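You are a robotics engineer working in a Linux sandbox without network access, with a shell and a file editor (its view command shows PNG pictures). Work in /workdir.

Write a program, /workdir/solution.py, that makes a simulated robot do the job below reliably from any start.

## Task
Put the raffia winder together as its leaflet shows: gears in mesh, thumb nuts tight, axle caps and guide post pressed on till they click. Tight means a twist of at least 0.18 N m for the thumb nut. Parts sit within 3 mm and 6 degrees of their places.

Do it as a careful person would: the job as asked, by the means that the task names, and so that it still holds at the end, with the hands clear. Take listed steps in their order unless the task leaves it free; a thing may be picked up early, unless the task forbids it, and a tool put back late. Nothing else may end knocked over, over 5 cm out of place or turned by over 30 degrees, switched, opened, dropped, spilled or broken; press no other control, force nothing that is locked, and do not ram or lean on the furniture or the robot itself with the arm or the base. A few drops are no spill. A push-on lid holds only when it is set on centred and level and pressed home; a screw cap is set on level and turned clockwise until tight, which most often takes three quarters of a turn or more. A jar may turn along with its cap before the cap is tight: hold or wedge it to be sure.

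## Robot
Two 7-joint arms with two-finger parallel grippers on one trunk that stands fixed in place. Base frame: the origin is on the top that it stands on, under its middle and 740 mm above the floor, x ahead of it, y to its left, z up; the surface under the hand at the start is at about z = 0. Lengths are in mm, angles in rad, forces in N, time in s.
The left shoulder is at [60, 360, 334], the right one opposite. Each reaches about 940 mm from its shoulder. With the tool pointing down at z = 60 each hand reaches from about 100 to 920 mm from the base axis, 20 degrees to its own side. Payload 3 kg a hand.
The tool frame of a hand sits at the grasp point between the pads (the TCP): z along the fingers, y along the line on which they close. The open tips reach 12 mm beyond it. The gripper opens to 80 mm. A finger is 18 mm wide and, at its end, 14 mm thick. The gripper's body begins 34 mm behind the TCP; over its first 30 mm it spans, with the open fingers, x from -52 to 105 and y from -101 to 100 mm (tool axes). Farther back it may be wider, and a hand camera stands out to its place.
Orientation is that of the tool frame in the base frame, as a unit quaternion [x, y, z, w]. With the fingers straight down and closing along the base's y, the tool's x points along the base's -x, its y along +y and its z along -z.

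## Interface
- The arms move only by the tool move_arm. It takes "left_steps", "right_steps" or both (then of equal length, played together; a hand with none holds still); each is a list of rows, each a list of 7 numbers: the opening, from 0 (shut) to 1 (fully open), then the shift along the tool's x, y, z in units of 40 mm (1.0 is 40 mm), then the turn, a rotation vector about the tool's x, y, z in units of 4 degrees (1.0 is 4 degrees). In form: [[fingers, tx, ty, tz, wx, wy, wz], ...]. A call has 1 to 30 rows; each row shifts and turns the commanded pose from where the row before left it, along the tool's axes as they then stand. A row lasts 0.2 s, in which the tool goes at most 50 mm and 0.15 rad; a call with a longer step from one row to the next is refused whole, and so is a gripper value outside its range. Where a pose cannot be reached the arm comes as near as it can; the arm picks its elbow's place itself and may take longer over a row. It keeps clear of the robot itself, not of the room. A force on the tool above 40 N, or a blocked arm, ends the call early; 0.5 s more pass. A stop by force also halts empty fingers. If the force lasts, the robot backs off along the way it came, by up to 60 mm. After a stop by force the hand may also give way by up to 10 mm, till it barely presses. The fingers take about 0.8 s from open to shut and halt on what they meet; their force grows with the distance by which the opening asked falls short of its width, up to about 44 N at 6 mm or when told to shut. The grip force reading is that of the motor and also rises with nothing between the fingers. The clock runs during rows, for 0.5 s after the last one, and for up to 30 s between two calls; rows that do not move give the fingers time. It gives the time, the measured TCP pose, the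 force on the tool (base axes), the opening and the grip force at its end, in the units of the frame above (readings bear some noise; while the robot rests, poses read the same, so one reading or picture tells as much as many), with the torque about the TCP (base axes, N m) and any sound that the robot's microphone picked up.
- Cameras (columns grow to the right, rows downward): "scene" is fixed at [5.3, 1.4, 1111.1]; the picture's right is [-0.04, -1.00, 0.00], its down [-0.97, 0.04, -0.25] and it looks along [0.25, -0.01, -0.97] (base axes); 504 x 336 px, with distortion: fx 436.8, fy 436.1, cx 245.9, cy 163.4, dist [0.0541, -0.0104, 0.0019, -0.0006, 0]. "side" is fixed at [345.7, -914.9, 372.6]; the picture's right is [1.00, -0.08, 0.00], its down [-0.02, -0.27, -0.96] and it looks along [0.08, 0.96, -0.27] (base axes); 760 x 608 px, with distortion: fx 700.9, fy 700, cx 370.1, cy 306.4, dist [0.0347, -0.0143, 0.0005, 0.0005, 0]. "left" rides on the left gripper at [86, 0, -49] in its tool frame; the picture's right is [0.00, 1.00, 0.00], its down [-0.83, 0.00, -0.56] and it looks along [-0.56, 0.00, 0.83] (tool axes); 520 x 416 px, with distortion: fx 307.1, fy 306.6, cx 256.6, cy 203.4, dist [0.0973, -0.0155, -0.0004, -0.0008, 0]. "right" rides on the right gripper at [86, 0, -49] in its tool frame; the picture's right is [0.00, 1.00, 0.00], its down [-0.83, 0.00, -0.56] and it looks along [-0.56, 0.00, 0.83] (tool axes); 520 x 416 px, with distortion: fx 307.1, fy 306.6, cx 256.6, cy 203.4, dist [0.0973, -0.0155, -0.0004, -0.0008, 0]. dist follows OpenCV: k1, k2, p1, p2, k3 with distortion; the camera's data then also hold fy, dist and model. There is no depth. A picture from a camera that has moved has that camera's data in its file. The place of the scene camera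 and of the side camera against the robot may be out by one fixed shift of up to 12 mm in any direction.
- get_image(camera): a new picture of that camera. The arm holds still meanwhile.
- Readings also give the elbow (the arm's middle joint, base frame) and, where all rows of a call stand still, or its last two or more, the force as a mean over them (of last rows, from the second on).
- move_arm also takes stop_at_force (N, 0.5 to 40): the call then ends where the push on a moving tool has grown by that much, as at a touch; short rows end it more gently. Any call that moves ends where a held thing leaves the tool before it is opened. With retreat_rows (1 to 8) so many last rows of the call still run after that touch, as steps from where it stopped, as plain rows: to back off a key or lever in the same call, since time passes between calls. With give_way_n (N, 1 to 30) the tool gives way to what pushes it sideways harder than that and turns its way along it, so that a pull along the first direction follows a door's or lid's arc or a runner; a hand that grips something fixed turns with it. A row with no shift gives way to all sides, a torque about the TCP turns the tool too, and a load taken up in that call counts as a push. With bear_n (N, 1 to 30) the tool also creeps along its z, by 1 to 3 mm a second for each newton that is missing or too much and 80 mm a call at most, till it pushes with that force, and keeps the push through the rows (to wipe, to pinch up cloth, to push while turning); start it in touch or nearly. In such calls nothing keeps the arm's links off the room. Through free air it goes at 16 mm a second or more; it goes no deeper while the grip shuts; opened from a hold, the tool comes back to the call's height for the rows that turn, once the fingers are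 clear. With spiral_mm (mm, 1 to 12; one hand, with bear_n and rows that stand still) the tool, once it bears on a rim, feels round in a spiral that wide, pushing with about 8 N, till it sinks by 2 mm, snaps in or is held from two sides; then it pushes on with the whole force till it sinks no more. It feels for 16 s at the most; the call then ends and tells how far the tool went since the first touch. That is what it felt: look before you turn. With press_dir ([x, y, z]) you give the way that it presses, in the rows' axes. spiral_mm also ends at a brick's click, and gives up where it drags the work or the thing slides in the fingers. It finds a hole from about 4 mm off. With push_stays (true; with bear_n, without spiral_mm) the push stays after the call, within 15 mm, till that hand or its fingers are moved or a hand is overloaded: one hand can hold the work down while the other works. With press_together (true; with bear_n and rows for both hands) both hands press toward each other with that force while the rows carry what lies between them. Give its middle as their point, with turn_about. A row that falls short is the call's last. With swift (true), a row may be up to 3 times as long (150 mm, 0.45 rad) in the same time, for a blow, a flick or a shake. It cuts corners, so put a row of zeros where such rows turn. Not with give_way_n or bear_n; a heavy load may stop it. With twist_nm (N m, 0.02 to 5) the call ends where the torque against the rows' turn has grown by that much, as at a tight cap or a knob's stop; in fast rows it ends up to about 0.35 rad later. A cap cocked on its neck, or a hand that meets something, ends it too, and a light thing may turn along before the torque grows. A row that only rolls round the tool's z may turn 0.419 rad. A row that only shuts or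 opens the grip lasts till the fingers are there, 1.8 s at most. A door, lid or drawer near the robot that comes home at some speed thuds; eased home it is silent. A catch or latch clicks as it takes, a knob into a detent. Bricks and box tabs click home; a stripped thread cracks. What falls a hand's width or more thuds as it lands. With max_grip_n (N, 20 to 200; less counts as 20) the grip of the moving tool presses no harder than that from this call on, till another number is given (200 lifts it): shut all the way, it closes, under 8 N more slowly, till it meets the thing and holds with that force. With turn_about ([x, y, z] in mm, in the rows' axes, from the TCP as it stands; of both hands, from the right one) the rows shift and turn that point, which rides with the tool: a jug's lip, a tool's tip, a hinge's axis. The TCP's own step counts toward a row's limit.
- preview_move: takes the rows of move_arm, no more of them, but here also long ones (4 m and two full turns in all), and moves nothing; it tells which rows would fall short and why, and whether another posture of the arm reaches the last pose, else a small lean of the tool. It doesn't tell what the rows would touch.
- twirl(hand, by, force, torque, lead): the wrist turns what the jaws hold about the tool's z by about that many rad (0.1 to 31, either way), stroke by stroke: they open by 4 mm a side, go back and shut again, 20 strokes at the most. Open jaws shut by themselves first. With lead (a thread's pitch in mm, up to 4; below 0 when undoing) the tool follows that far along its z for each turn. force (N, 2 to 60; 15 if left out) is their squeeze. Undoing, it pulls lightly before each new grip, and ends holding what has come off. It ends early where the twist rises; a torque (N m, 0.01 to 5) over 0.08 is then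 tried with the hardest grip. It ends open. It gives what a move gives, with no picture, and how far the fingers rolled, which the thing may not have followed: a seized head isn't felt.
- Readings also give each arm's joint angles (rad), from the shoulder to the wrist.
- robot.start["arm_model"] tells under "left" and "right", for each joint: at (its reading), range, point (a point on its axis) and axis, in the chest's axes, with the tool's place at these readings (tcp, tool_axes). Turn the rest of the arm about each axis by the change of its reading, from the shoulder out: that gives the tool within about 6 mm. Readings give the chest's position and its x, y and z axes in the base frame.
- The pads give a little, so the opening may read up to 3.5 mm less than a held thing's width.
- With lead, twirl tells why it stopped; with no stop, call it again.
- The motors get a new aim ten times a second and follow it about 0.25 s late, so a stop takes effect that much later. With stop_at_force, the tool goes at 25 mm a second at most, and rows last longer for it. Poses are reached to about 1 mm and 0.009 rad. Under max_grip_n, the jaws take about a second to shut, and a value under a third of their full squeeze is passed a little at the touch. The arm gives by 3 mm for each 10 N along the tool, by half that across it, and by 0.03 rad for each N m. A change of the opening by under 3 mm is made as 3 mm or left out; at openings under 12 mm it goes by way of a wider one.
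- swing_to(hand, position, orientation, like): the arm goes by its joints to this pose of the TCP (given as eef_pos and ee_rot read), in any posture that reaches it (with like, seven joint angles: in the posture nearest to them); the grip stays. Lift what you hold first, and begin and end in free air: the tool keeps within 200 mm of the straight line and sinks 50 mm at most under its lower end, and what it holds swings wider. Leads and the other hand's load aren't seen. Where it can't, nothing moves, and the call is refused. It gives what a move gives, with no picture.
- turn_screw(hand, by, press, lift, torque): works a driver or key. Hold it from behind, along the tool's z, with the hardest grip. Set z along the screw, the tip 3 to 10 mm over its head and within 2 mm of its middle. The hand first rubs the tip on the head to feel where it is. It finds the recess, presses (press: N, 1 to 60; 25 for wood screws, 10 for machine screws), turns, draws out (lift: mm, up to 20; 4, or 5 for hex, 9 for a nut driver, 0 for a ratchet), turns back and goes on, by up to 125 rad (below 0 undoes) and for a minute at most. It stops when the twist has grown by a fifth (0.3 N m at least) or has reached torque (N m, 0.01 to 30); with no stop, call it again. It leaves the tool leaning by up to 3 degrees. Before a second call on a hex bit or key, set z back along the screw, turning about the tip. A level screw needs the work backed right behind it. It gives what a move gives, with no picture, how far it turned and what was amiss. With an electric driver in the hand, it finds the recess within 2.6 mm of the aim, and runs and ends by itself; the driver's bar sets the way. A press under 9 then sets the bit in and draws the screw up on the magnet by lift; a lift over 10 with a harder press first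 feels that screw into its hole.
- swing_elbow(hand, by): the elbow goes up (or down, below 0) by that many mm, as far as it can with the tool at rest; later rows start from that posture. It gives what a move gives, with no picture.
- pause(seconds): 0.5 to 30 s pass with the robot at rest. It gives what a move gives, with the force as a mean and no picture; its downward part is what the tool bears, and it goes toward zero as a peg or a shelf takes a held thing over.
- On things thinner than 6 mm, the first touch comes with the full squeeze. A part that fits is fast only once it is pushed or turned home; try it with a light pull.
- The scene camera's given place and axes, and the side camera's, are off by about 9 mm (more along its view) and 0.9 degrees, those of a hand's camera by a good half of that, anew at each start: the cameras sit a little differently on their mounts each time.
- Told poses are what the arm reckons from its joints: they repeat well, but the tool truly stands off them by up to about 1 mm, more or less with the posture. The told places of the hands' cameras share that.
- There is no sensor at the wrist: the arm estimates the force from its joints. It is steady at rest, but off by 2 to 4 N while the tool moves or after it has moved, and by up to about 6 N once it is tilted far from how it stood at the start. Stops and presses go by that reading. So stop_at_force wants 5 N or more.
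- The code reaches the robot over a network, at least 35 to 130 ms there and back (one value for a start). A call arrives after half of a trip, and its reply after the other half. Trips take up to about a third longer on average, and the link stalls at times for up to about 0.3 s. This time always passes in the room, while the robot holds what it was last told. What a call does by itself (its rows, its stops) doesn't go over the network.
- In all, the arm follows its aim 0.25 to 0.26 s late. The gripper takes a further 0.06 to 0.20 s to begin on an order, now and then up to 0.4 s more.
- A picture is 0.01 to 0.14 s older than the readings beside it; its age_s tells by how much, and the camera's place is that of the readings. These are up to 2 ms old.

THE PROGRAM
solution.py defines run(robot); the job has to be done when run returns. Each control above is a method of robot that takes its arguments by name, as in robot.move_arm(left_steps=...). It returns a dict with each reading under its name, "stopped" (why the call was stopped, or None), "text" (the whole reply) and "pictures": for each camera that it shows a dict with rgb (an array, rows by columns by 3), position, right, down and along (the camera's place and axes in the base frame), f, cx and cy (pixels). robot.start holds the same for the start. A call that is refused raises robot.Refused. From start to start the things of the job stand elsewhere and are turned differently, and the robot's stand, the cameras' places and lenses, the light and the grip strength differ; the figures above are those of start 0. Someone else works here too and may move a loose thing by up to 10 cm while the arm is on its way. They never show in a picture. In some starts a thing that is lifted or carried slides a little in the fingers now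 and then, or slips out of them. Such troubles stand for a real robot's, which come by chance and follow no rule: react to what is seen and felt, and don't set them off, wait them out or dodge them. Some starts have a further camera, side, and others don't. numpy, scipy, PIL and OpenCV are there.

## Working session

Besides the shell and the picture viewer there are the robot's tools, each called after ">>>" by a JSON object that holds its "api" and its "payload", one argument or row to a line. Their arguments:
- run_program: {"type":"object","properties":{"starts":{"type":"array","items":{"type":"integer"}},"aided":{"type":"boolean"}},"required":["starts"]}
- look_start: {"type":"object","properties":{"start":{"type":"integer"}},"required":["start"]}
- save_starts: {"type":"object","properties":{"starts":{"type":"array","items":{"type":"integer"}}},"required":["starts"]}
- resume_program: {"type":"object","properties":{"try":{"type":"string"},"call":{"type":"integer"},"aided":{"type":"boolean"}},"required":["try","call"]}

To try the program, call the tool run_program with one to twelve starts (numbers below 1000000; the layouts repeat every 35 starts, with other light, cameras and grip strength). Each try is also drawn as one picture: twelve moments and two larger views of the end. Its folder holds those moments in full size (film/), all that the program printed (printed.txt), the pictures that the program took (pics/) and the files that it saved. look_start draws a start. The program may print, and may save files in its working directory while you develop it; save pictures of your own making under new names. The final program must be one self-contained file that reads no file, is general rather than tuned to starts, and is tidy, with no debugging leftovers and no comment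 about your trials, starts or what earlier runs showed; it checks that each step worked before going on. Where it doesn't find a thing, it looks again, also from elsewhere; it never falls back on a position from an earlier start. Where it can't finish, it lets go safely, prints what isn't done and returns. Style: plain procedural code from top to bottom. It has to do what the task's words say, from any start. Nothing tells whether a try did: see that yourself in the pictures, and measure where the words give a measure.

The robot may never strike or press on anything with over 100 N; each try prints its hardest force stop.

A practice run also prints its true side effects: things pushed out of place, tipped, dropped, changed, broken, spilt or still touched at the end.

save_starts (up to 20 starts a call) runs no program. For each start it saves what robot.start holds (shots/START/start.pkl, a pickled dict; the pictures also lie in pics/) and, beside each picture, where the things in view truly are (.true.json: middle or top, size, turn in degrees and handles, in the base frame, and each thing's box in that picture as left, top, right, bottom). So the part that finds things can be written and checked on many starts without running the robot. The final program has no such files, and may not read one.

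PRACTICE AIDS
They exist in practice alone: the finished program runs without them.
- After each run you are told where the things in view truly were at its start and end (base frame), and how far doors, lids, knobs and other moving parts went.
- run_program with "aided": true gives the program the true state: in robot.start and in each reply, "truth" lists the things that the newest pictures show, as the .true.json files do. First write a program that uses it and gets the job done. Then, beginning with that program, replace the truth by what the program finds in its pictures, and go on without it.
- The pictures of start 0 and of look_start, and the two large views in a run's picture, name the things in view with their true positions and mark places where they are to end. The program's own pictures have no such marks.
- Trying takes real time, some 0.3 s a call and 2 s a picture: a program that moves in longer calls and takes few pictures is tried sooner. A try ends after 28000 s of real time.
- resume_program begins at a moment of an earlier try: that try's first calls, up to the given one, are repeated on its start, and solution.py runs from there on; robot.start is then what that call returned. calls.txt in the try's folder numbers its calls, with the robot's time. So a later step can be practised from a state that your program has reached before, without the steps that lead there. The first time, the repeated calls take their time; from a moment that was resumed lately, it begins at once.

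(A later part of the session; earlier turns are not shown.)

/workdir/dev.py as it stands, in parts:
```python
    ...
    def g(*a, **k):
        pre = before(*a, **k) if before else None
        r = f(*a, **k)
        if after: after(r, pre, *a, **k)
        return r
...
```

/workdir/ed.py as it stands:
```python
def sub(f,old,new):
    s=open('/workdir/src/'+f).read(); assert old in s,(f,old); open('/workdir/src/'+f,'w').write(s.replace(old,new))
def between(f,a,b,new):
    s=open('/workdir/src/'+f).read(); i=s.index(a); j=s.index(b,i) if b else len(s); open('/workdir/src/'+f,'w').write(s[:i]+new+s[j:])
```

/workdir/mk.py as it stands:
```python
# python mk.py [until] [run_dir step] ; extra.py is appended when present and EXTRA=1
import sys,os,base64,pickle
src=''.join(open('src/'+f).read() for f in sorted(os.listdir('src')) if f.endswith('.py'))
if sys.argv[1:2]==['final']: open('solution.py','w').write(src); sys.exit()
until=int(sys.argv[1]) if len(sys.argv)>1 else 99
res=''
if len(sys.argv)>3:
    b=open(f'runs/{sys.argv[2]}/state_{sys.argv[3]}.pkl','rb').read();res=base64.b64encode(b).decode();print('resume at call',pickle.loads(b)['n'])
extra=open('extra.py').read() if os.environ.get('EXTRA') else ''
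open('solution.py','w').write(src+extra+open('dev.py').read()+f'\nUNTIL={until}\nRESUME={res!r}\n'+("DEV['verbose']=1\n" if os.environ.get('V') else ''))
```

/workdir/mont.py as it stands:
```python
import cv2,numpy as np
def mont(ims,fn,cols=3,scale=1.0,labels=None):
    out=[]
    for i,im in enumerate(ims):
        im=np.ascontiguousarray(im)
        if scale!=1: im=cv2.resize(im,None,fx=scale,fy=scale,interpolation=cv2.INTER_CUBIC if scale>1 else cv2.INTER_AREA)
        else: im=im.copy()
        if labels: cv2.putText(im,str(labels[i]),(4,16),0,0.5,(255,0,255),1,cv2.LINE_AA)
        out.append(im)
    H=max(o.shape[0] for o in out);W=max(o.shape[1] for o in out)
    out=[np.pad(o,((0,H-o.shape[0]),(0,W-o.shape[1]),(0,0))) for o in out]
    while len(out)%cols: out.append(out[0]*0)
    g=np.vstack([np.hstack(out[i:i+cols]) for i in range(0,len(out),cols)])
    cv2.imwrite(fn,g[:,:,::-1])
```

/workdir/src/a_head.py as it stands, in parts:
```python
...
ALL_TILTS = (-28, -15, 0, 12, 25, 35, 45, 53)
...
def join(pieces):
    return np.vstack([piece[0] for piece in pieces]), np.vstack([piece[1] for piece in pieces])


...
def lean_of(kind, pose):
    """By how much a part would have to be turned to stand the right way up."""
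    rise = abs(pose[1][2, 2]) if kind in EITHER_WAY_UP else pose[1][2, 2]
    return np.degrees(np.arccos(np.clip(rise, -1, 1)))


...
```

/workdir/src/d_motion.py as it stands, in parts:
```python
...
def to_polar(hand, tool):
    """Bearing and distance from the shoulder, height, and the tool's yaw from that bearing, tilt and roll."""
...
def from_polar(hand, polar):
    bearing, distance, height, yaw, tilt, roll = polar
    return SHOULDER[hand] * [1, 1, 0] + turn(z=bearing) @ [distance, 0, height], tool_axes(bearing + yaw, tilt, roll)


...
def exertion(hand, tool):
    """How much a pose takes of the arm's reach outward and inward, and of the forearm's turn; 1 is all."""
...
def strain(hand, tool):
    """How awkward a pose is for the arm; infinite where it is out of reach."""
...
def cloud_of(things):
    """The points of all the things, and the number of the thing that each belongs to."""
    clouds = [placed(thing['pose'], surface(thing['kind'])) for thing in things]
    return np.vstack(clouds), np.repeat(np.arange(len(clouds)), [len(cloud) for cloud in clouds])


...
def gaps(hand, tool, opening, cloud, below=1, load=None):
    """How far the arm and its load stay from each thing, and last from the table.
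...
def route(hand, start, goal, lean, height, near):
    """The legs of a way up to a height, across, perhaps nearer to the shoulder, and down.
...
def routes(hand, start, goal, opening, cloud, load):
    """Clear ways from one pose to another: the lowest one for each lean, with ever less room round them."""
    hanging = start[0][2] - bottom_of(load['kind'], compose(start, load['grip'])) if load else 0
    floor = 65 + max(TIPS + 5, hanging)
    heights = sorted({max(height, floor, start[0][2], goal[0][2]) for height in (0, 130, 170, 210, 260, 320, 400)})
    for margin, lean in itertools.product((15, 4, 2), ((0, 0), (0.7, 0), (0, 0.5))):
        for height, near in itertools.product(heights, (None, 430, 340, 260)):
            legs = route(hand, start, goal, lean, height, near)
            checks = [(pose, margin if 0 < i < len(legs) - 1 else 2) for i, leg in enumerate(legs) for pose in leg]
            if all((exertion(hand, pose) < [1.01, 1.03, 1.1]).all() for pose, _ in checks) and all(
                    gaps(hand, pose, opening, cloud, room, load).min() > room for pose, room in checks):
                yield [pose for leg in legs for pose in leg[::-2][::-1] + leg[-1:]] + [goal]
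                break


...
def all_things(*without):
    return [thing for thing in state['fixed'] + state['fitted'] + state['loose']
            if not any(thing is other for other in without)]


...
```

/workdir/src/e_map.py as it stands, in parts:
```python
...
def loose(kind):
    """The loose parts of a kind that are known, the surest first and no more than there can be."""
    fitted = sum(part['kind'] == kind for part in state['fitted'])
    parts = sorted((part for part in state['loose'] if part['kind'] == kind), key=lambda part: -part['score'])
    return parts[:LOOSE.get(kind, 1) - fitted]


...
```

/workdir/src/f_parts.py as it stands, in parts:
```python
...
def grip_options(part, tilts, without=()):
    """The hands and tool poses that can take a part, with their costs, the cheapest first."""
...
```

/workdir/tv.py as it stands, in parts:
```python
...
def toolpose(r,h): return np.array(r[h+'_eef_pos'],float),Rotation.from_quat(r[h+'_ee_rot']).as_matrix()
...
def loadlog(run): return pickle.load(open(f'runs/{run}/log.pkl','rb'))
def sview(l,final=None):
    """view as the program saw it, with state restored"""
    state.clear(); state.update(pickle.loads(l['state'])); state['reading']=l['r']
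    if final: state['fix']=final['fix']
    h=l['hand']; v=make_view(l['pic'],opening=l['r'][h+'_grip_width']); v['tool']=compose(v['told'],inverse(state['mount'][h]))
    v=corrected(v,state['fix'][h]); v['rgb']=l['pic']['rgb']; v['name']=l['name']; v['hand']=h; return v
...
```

>>> {"api": "run_program", "payload": {
  "starts": [20,21,22,24,25,26],
  "aided": true
}}

```text
start 20: the program ran to its end; ended at 2010 s after 691 calls; force stops 1, the hardest at 40 N; side effects: none; picture: runs/030_start20/film.png
truly, at the start (base frame, mm): brass bush middle [308.0, -88.0, 5.0], turned -85.0 degrees; brass bush middle [360.0, -310.0, 5.0], turned 5.0 degrees; brass bush middle [238.0, -107.0, 5.0], turned 166.0 degrees; large gear middle [158.0, -55.0, 20.0], turned 81.0 degrees; small gear middle [247.0, -339.0, 20.0], turned 3.0 degrees; middle gear middle [460.0, -283.0, 9.0], turned -29.0 degrees; pillar middle [290.0, 165.0, 14.0], turned 92.0 degrees; pillar middle [186.0, 62.0, 14.0], turned 35.0 degrees; gear guard middle [500.0, -35.0, 15.0], turned -90.0 degrees; hand wheel middle [376.0, -479.0, 20.0], turned -58.0 degrees; reel middle [156.0, 264.0, 27.0], turned -113.0 degrees; card core middle [295.0, 72.0, 24.0], turned 124.0 degrees; top flange middle [185.0, 133.0, 9.0], turned 60.0 degrees; small raffia spool middle [363.0, 243.0, 25.0], turned -173.0 degrees; thumb nut middle [448.0, 36.0, 7.0], turned -172.0 degrees; thumb nut middle [388.0, -365.0, 7.0], turned 6.0 degrees
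truly, at the end (base frame, mm): brass bush middle [385.0, -76.0, 23.0], turned 36.0 degrees; brass bush middle [385.0, -130.0, 23.0], turned 30.0 degrees; brass bush middle [385.0, -37.0, 23.0], turned -180.0 degrees; large gear middle [385.0, -130.0, 48.0], turned 5.0 degrees; small gear middle [385.0, -37.0, 48.0], turned 91.0 degrees; middle gear middle [385.0, -76.0, 37.0], turned -72.0 degrees; pillar middle [385.0, 18.0, 32.0], turned 128.0 degrees; pillar middle [385.0, -193.0, 32.0], turned 6.0 degrees; gear guard middle [385.0, -87.0, 49.0], turned -90.0 degrees; hand wheel middle [385.0, -130.0, 74.0], turned -85.0 degrees; reel middle [385.0, -37.0, 80.0], turned -91.0 degrees; card core middle [385.0, -37.0, 83.0], turned 79.0 degrees; top flange middle [385.0, -37.0, 115.0], turned 28.0 degrees; small raffia spool middle [385.0, 112.0, 43.0], turned 82.0 degrees; thumb nut middle [385.0, -193.0, 59.0], turned 46.0 degrees; thumb nut middle [385.0, 17.0, 59.0], turned 165.0 degrees
The winder is put together.

start 21: the program ran to its end; ended at 506 s after 156 calls; force stops 0; side effects: none; picture: runs/030_start21/film.png
truly, at the start (base frame, mm): brass bush middle [355.0, 216.0, 5.0], turned 28.0 degrees; brass bush middle [218.0, -313.0, 5.0], turned 96.0 degrees; brass bush middle [233.0, -58.0, 5.0], turned -12.0 degrees; large gear middle [103.0, -214.0, 20.0], turned -65.0 degrees; small gear middle [242.0, -112.0, 20.0], turned -18.0 degrees; middle gear middle [206.0, -498.0, 9.0], turned -65.0 degrees; pillar middle [226.0, 252.0, 14.0], turned -47.0 degrees; pillar middle [96.0, 67.0, 14.0], turned 19.0 degrees; gear guard middle [450.0, -85.0, 15.0], turned -90.0 degrees; hand wheel middle [475.0, -376.0, 20.0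], turned 28.0 degrees; reel middle [289.0, 164.0, 27.0], turned 20.0 degrees; card core middle [282.0, 364.0, 24.0], turned 48.0 degrees; top flange middle [393.0, 325.0, 9.0], turned -155.0 degrees; small raffia spool middle [437.0, 169.0, 25.0], turned 132.0 degrees; thumb nut middle [292.0, -305.0, 7.0], turned -78.0 degrees; thumb nut middle [250.0, -412.0, 7.0], turned -62.0 degrees
truly, at the end (base frame, mm): 
Stopped: the right arm finds no way out. Not fitted: bush, bush, bush, small gear, middle gear, large gear, pillar, pillar, guard, nut, nut, wheel, reel, core, flange, cap, cap, spool, post
While clearing the right hand: the right arm finds no way out.

start 22: the program ran to its end; ended at 2063 s after 672 calls; force stops 0; side effects: none; picture: runs/030_start22/film.png
truly, at the start (base frame, mm): brass bush middle [152.0, 15.0, 5.0], turned 34.0 degrees; brass bush middle [229.0, -352.0, 5.0], turned -140.0 degrees; brass bush middle [376.0, -343.0, 5.0], turned -112.0 degrees; large gear middle [486.0, -537.0, 20.0], turned -57.0 degrees; small gear middle [225.0, 130.0, 20.0], turned -7.0 degrees; middle gear middle [95.0, -79.0, 9.0], turned 34.0 degrees; pillar middle [105.0, -208.0, 14.0], turned 47.0 degrees; pillar middle [305.0, 109.0, 14.0], turned 135.0 degrees; gear guard middle [450.0, -135.0, 15.0], turned -90.0 degrees; hand wheel middle [354.0, -420.0, 20.0], turned 1.0 degrees; reel middle [382.0, 119.0, 27.0], turned 26.0 degrees; card core middle [217.0, -124.0, 24.0], turned 12.0 degrees; top flange middle [308.0, 283.0, 9.0], turned -28.0 degrees; small raffia spool middle [399.0, 232.0, 25.0], turned -107.0 degrees; thumb nut middle [221.0, -73.0, 7.0], turned 4.0 degrees; thumb nut middle [228.0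, -178.0, 7.0], turned -165.0 degrees
truly, at the end (base frame, mm): brass bush middle [335.0, -230.0, 23.0], turned 124.0 degrees; brass bush middle [335.0, -176.0, 23.0], turned -110.0 degrees; brass bush middle [335.0, -137.0, 23.0], turned -177.0 degrees; large gear middle [335.0, -230.0, 48.0], turned 5.0 degrees; small gear middle [335.0, -137.0, 48.0], turned -89.0 degrees; middle gear middle [335.0, -176.0, 37.0], turned 131.0 degrees; pillar middle [335.0, -82.0, 32.0], turned 36.0 degrees; pillar middle [335.0, -292.0, 32.0], turned 172.0 degrees; gear guard middle [336.0, -188.0, 49.0], turned -90.0 degrees; hand wheel middle [335.0, -230.0, 74.0], turned -84.0 degrees; reel middle [335.0, -136.0, 80.0], turned 0.0 degrees; card core middle [335.0, -136.0, 83.0], turned 0.0 degrees; top flange middle [335.0, -137.0, 115.0], turned -87.0 degrees; small raffia spool middle [334.0, 13.0, 43.0], turned 147.0 degrees; thumb nut middle [335.0, -83.0, 59.0], turned -16.0 degrees; thumb nut middle [335.0, -293.0, 59.0], turned 174.0 degrees
The winder is put together.

start 24: the program ran to its end; ended at 1908 s after 670 calls; force stops 0; side effects: none; picture: runs/030_start24/film.png
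truly, at the start (base frame, mm): brass bush middle [219.0, 34.0, 5.0], turned 92.0 degrees; brass bush middle [180.0, 276.0, 5.0], turned -8.0 degrees; brass bush middle [285.0, 84.0, 5.0], turned -38.0 degrees; large gear middle [78.0, -137.0, 20.0], turned -152.0 degrees; small gear middle [308.0, -52.0, 20.0], turned -146.0 degrees; middle gear middle [311.0, -172.0, 9.0], turned -153.0 degrees; pillar middle [496.0, 446.0, 14.0], turned -69.0 degrees; pillar middle [268.0, 305.0, 14.0], turned 20.0 degrees; gear guard middle [500.0, 165.0, 15.0], turned -90.0 degrees; hand wheel middle [483.0, -167.0, 20.0], turned 78.0 degrees; reel middle [236.0, 383.0, 27.0], turned -102.0 degrees; card core middle [250.0, 203.0, 24.0], turned 146.0 degrees; top flange middle [388.0, 410.0, 9.0], turned 133.0 degrees; small raffia spool middle [421.0, 555.0, 25.0], turned 119.0 degrees; thumb nut middle [481.0, -36.0, 7.0], turned 13.0 degrees; thumb nut middle [597.0, -147.0, 7.0], turned 39.0 degrees
truly, at the end (base frame, mm): brass bush middle [385.0, 124.0, 23.0], turned -83.0 degrees; brass bush middle [385.0, 70.0, 23.0], turned 67.0 degrees; brass bush middle [385.0, 163.0, 23.0], turned -40.0 degrees; large gear middle [385.0, 70.0, 48.0], turned -86.0 degrees; small gear middle [385.0, 163.0, 48.0], turned 95.0 degrees; middle gear middle [385.0, 124.0, 37.0], turned -138.0 degrees; pillar middle [385.0, 7.0, 32.0], turned -159.0 degrees; pillar middle [385.0, 217.0, 32.0], turned 80.0 degrees; gear guard middle [385.0, 111.0, 49.0], turned -90.0 degrees; hand wheel middle [385.0, 71.0, 74.0], turned -86.0 degrees; reel middle [385.0, 163.0, 80.0], turned -85.0 degrees; card core middle [385.0, 164.0, 83.0], turned 161.0 degrees; top flange middle [384.0, 163.0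, 115.0], turned 148.0 degrees; small raffia spool middle [384.0, 314.0, 43.0], turned 88.0 degrees; thumb nut middle [385.0, 217.0, 59.0], turned 113.0 degrees; thumb nut middle [385.0, 7.0, 59.0], turned 141.0 degrees
The winder is put together.

start 25: the program ran to its end; ended at 2070 s after 679 calls; force stops 0; side effects: none; picture: runs/030_start25/film.png
truly, at the start (base frame, mm): brass bush middle [311.0, 111.0, 5.0], turned 141.0 degrees; brass bush middle [229.0, 17.0, 5.0], turned -75.0 degrees; brass bush middle [288.0, -473.0, 5.0], turned -14.0 degrees; large gear middle [185.0, -441.0, 20.0], turned 91.0 degrees; small gear middle [197.0, -147.0, 20.0], turned 38.0 degrees; middle gear middle [233.0, -556.0, 9.0], turned -67.0 degrees; pillar middle [443.0, -185.0, 14.0], turned -113.0 degrees; pillar middle [300.0, -10.0, 14.0], turned 16.0 degrees; gear guard middle [500.0, -135.0, 15.0], turned -90.0 degrees; hand wheel middle [477.0, -353.0, 20.0], turned 1.0 degrees; reel middle [190.0, 173.0, 27.0], turned 5.0 degrees; card core middle [375.0, 93.0, 24.0], turned -24.0 degrees; top flange middle [340.0, 215.0, 9.0], turned -24.0 degrees; small raffia spool middle [303.0, -122.0, 25.0], turned -23.0 degrees; thumb nut middle [497.0, -456.0, 7.0], turned 156.0 degrees; thumb nut middle [182.0, -228.0, 7.0], turned 154.0 degrees
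truly, at the end (base frame, mm): brass bush middle [385.0, -176.0, 23.0], turned -38.0 degrees; brass bush middle [385.0, -137.0, 23.0], turned -107.0 degrees; brass bush middle [385.0, -230.0, 23.0], turned 94.0 degrees; large gear middle [385.0, -230.0, 48.0], turned -176.0 degrees; small gear middle [385.0, -137.0, 48.0], turned 90.0 degrees; middle gear middle [385.0, -176.0, 37.0], turned -69.0 degrees; pillar middle [385.0, -83.0, 32.0], turned -53.0 degrees; pillar middle [385.0, -293.0, 32.0], turned 68.0 degrees; gear guard middle [386.0, -189.0, 49.0], turned -90.0 degrees; hand wheel middle [386.0, -230.0, 74.0], turned -86.0 degrees; reel middle [385.0, -137.0, 80.0], turned 89.0 degrees; card core middle [384.0, -137.0, 83.0], turned -89.0 degrees; top flange middle [385.0, -137.0, 115.0], turned -69.0 degrees; small raffia spool middle [386.0, 14.0, 43.0], turned -9.0 degrees; thumb nut middle [385.0, -293.0, 59.0], turned 165.0 degrees; thumb nut middle [385.0, -83.0, 59.0], turned 178.0 degrees
Looking for it again: the large gear slipped from the fingers.
The winder is put together.

start 26: the program ran to its end; ended at 1866 s after 606 calls; force stops 0; side effects: none; picture: runs/030_start26/film.png
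truly, at the start (base frame, mm): brass bush middle [302.0, -143.0, 5.0], turned 114.0 degrees; brass bush middle [459.0, 32.0, 5.0], turned -27.0 degrees; brass bush middle [374.0, 306.0, 5.0], turned 165.0 degrees; large gear middle [142.0, 45.0, 20.0], turned -64.0 degrees; small gear middle [260.0, 202.0, 20.0], turned 47.0 degrees; middle gear middle [298.0, 84.0, 9.0], turned 75.0 degrees; pillar middle [314.0, 200.0, 14.0], turned -151.0 degrees; pillar middle [472.0, 309.0, 14.0], turned 89.0 degrees; gear guard middle [500.0, 65.0, 15.0], turned -90.0 degrees; hand wheel middle [436.0, -216.0, 20.0], turned 14.0 degrees; reel middle [319.0, 373.0, 27.0], turned -173.0 degrees; card core middle [310.0, 506.0, 24.0], turned 142.0 degrees; top flange middle [156.0, 151.0, 9.0], turned -135.0 degrees; small raffia spool middle [174.0, 253.0, 25.0], turned 21.0 degrees; thumb nut middle [334.0, -216.0, 7.0], turned -108.0 degrees; thumb nut middle [159.0, -46.0, 7.0], turned -167.0 degrees
truly, at the end (base frame, mm): brass bush middle [385.0, -30.0, 23.0], turned 156.0 degrees; brass bush middle [385.0, 24.0, 23.0], turned -83.0 degrees; brass bush middle [385.0, 63.0, 23.0], turned -158.0 degrees; large gear middle [385.0, -30.0, 48.0], turned -10.0 degrees; small gear middle [385.0, 63.0, 48.0], turned -100.0 degrees; middle gear middle [385.0, 24.0, 37.0], turned 32.0 degrees; pillar middle [385.0, 117.0, 32.0], turned -130.0 degrees; pillar middle [385.0, -93.0, 32.0], turned -83.0 degrees; gear guard middle [385.0, 13.0, 49.0], turned -90.0 degrees; hand wheel middle [385.0, -30.0, 74.0], turned -100.0 degrees; reel middle [385.0, 63.0, 80.0], turned 169.0 degrees; card core middle [385.0, 63.0, 83.0], turned 67.0 degrees; top flange middle [385.0, 63.0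, 115.0], turned -115.0 degrees; small raffia spool middle [174.0, 253.0, 25.0], turned 21.0 degrees; thumb nut middle [385.0, -93.0, 59.0], turned -106.0 degrees; thumb nut middle [385.0, 117.0, 59.0], turned -136.0 degrees
Looking for it again: the pillar slipped from the fingers.
Looking for it again: the nut slipped from the fingers.
Stopped: the cap cannot be gripped. Not fitted: cap, spool, post
```

```bash
cd /workdir && cat pr.sh; sh pr.sh 030_start21 150 | tail -22; echo; sh pr.sh 030_start26 170 | sed -n '/===== 15/,$p' | head -50
```

```text
f=runs/$1/dev.txt; [ -f $f ] || f=runs/$1/printed.txt
sed 's/the force on the tool changed by as much as was asked[^|]*/FORCE /; s/move_ //; s/ | *| *$//; s/ | $//; s/row [0-9]* ([a-z]* hand): //; s/it sank and bears again[^|]*/SANK /; s/the [a-z]* tool went since the first touch/went/; s/  */ /g; s/\[ /[/g' $f | grep -v 'swing .*out of reach' | cut -c1-${2:-170}
[102] search ['pillar'] []
[105] found [([144.0, -71.0, 9.0], 90, 0.72, ''), ([226.0, 252.0, -0.0], 0, 0.71, '')]
[111] pick bush [232.7 -57.3 0. ] r350 y44 t45 ro0 score 0.87 True w 16.8 
[116] set down True [185.9 49.2 62.2] r428 y167 t-28 ro0
[116] LAID bush [185.9 49.7 0. ]
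[116] search ['bush'] []
[122] found [([218.0, -314.0, 0.0], 0, 0.86, ''), ([355.0, 216.0, -0.0], 0, 0.82, ''), ([180.0, 39.0, 9.0], 90, 0.67, '')]
[126] ELBOW right [0.9 -0.4 -1. 3. -0. 0.8 -2.4] [60.0, -469.0, 641.9]
[131] ELBOW right [1.2 -0.1 -1.3 3. 0.4 0.6 -2.7] [131.1, -393.9, 651.0]
[131] pick nut [291.3 -304.5 0. ] r236 y122 t-28 ro-0 score 0.73 True w 25.2 
[138] set down True [367.3 -367.9 72.3] r307 y-43 t62 ro-0
[138] LAID nut [367.2 -367.7 0. ]
[138] search ['nut'] []
[141] found [([363.0, -450.0, 13.0], 180, 0.67, ''), ([361.0, -352.0, 13.0], 90, 0.53, '')]
[144] pick cap [219.6 -188.5 17.4] r237 y57 t45 ro0 score 0.51 False LEAN 150 w 30.0 
[147] pick cap [219.2 -188.1 -0.9] r233 y101 t53 ro0 score 0.82 False w 36.0 
[153] pick cap [219.2 -188.3 -1. ] r234 y102 t53 ro0 score 0.83 True w 17.0 
[154] r [193.2 -173. 23.9] F [3.2 -0.1 1.9] Mz -0.25 w 17.0 | FORCE
[156] set down False [192.9 -172.9 68.7] r229 y96 t53 ro-0
[156] LAID cap [193.2 -172.9 0. ]
[156] search ['cap'] []
[156] end t 505.6 cpu 266

[569] ===== 15 cap t 1776.5
[577] pick cap [116.1 -184.6 8.9] r192 y-39 t45 ro0 score 0.66 True LEAN 90 w 17.1 
[583] set down True [205.6 -94.6 61.7] r303 y163 t-28 ro0
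[583] search ['cap'] []
[585] ELBOW right [-0.4 -0.6 1.5 2.6 0.5 1.2 -0.5] [-55.9, -219.0, 605.0]
[587] found [([203.0, -96.0, -0.0], 0, 0.83, ''), ([165.0, -379.0, -1.0], 0, 0.78, '')]
[593] pick cap [203.2 -96.1 -0.4] r300 y-2 t0 ro0 score 0.83 True w 17.4 
[596] grip 0.72 moved [-0.9 -0. 0. ] [0. -0. 0.] 
[596] over r535 y8 t0 ro-0 seat [385.8 62.9 130. ] shift [0.4 -0. -0. ]
[599] lowered True 130.3 off [-0. 0.8]
[600] r [385.8 63.6 138.4] F [-0.6 4.1 -1.8] Mz 0.02 w 17.4 | FORCE | heard: snap
[604] on pin [0.1 0.7 0. ] yaw -0.0 match 0.61 
[604] on pin [0.1 0.5 16. ] yaw -0.0 match 0.33 
[604] confirm True seat yaw -0.0
[604] ===== 16 cap t 1858.5
[606] end t 1865.9 cpu 701
```

```bash
cd /workdir && export OMP_NUM_THREADS=1 OPENBLAS_NUM_THREADS=1 && cat > /tmp/t.py <<'E'
from tv import *
L=loadlog('030_start21'); l=L[-1]; v=sview(l); h='right'
start=toolpose(l['r'],h); print(l['name'],start[0],to_polar(h,start),exertion(h,start),strain(h,start))
things=all_things(); cloud=cloud_of(things); names=[t['kind'] for t in things]+['table']
goal=from_polar(h,[-55,400,330,0,0,0])
for lean in ((0,0),(0.7,0),(0,0.5),(0,-0.5)):
  for height in (330,):
    for near in (None,430,340,260):
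        legs=route(h,start,goal,lean,height,near); o=[]
        for i,leg in enumerate(legs):
            if not leg: continue
            e=np.max([exertion(h,p) for p in leg],0); g=np.min([gaps(h,p,30,cloud,2) for p in leg],0)
            o.append(f'{e} {names[g.argmin()]}:{g.min():.0f}')
        print(lean,near,' | '.join(o))
L=loadlog('030_start26'); l=L[-1]; v=sview(l)
for p in loose('cap'):
    print(p['pose'][0],p['score'],lean_of('cap',p['pose']),[(o['kind'],o['pose'][0].round()) for o in all_things(p) if np.linalg.norm((o['pose'][0]-p['pose'][0])[:2])<150])
    print([(round(c,1),h,to_polar(h,t).round()) for c,h,t in grip_options(p,ALL_TILTS)][:5])
E
PYTHONPATH=. python /tmp/t.py; sh pr.sh 030_start26 150 | grep -a "cap" | head -30
```

```text
[54] search ['cap'] []
[85] pick cap [224.2 -305. -0.1] r176 y11 t45 ro0 score 0.84 False w 30.7 
[88] pick cap [224.2 -305. -0.1] r176 y-18 t45 ro0 score 0.84 False w 30.7 
[91] pick cap [224.2 -305. -0.1] r176 y-3 t45 ro0 score 0.84 False w 30.7 
[91] LAID cap None
[154] pick cap [290.6 -29.8 -0.7] r403 y-101 t-28 ro0 score 0.86 True w 17.4 
[160] LAID cap [127.4 -174.9 0. ]
[160] search ['cap'] []
[569] ===== 15 cap t 1776.5
[577] pick cap [116.1 -184.6 8.9] r192 y-39 t45 ro0 score 0.66 True LEAN 90 w 17.1 
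[583] search ['cap'] []
[593] pick cap [203.2 -96.1 -0.4] r300 y-2 t0 ro0 score 0.83 True w 17.4 
[604] ===== 16 cap t 1858.5Traceback (most recent call last):
  File "/tmp/t.py", line 1, in <module>
    from tv import *
  File "/workdir/tv.py", line 2, in <module>
    exec(''.join(open('src/'+f).read() for f in sorted(os.listdir('src')) if f.endswith('.py')))
    ~~~~^^^^^^^^^^^^^^^^^^^^^^^^^^^^^^^^^^^^^^^^^^^^^^^^^^^^^^^^^^^^^^^^^^^^^^^^^^^^^^^^^^^^^^^^
  File "<string>", line 13, in <module>
ModuleNotFoundError: No module named 'cv2'
```

```bash
cd /workdir && export OMP_NUM_THREADS=1 OPENBLAS_NUM_THREADS=1 PYTHONPATH=.:$PYTHONPATH && python /tmp/t.py; cat > /tmp/t2.py <<'E'
from tv import *
L=loadlog('030_start26'); last=None
for l in L:
    s=pickle.loads(l['state']); c=sorted(tuple((p['pose'][0][:2]/5).round()*5) for p in s.get('loose',[]) if p['kind']=='cap')
    if c!=last: print(l['name'],np.array(c).tolist()); last=c
E
python /tmp/t2.py;  sh pr.sh 030_start26 190 | sed -n '/^\[7[0-9]\]/,/^\[10[0-9]\]/p' | head -20
```

```text
150 lay [ 193.2 -172.4   70.2] [ 54.62 230.08  70.2   95.3   53.1    0.27] [0.31 0.99 0.7 ] 3.7561043034010027
(0, 0) None [0.33 1.11 0.65] mast:23 | [0.54 0.89 0.44] mast:64
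(0, 0) 430 [0.33 1.11 0.65] mast:23 | [0.54 0.87 0.57] mast:54 | [0.66 0.55 0.56] base:99 | [0.55 0.58 0.  ] base:99
(0, 0) 340 [0.33 1.11 0.65] mast:23 | [0.44 0.87 0.53] mast:54 | [0.55 0.68 0.52] mast:70 | [0.53 0.63 0.  ] base:99
(0, 0) 260 [0.33 1.11 0.65] mast:23 | [0.45 0.88 0.42] mast:59 | [0.38 0.81 0.  ] pedestal:90 | [0.53 0.77 0.  ] base:99
(0.7, 0) None [0.55 0.98 0.64] mast:-64 | [0.59 0.58 0.28] mast:-63
(0.7, 0) 430 [0.55 0.98 0.64] mast:-64 | [0.72 0.53 0.35] mast:-38 | [0.72 0.54 0.34] mast:-63 | [0.55 0.58 0.  ] base:99
(0.7, 0) 340 [0.55 0.98 0.64] mast:-64 | [0.61 0.54 0.31] mast:-24 | [0.61 0.66 0.3 ] mast:-63 | [0.53 0.63 0.  ] base:99
(0.7, 0) 260 [0.55 0.98 0.64] mast:-64 | [0.55 0.81 0.26] mast:-66 | [0.38 0.81 0.  ] mast:27 | [0.53 0.77 0.  ] base:99
(0, 0.5) None [0.29 1.39 0.64] pedestal:0 | [0.53 1.07 0.24] pedestal:0
(0, 0.5) 430 [0.29 1.39 0.64] pedestal:0 | [0.54 1.08 0.57] pedestal:0 | [0.66 0.55 0.56] base:99 | [0.55 0.58 0.  ] base:99
(0, 0.5) 340 [0.29 1.39 0.64] pedestal:0 | [0.44 1.08 0.53] pedestal:0 | [0.55 0.68 0.52] mast:70 | [0.53 0.63 0.  ] base:99
(0, 0.5) 260 [0.29 1.39 0.64] pedestal:0 | [0.4  1.06 0.16] pedestal:0 | [0.38 0.81 0.  ] pedestal:90 | [0.53 0.77 0.  ] base:99
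(0, -0.5) None [0.46 0.99 0.67] mast:19 | [0.6  0.65 0.53] mast:75
(0, -0.5) 430 [0.46 0.99 0.67] mast:19 | [0.54 0.63 0.57] mast:66 | [0.66 0.55 0.56] base:99 | [0.55 0.58 0.  ] base:99
(0, -0.5) 340 [0.46 0.99 0.67] mast:19 | [0.44 0.7  0.53] mast:59 | [0.55 0.68 0.52] mast:70 | [0.53 0.63 0.  ] base:99
(0, -0.5) 260 [0.46 0.99 0.67] mast:19 | [0.52 0.81 0.52] mast:66 | [0.38 0.81 0.  ] pedestal:90 | [0.53 0.77 0.  ] base:99
[ 165.23 -378.57   -0.75] 0.7831414779206891 3.4150945850063763e-06 [('pedestal', array([  60., -360.,    0.]))]
[]
5  []
60  [[290.0, -30.0]]
66 lay [[225.0, -305.0], [290.0, -30.0]]
88 lay [[165.0, -380.0], [290.0, -30.0]]
164 lay [[165.0, -380.0]]
170 bush [[115.0, -185.0], [165.0, -380.0]]
587 cap [[165.0, -380.0]]
590 cap [[165.0, -380.0], [205.0, -95.0]]
596 cap [[165.0, -380.0]]
[75] set down True [206.4 -86.6 71.6] l470 y27 t62 ro-0
[75] LAID nut [206.3 -86.6 0. ]
[75] search ['nut'] []
[82] found [([333.0, -216.0, -0.0], 0, 0.73, 'err [-0.8 0.5 -0.3] tilt 0'), ([195.0, -74.0, 13.0], 90, 0.57, 'err [1. 0.4 -0.4] tilt 90')]
[85] pick cap [224.2 -305. -0.1] r176 y11 t45 ro0 score 0.84 False w 30.7 
[88] pick cap [224.2 -305. -0.1] r176 y-18 t45 ro0 score 0.84 False w 30.7 
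[91] pick cap [224.2 -305. -0.1] r176 y-3 t45 ro0 score 0.84 False w 30.7 
[91] LAID cap None
[101] pick pillar [472.1 308.3 -0.2] l416 y-113 t-28 ro0 score 0.8 True w 16.5 err [0.1 -0.7 -0.3] tilt 0
```

```bash
cd /workdir && export OMP_NUM_THREADS=1 OPENBLAS_NUM_THREADS=1 PYTHONPATH=.:$PYTHONPATH && python - <<'E'
from ed import *
sub('d_motion.py',"((0, 0), (0.7, 0), (0, 0.5))","((0, 0), (0.7, 0), (0, 0.5), (0, -0.5))")
E
python mk.py && cp -r src /tmp/src_031
```

```text
(no output)
```

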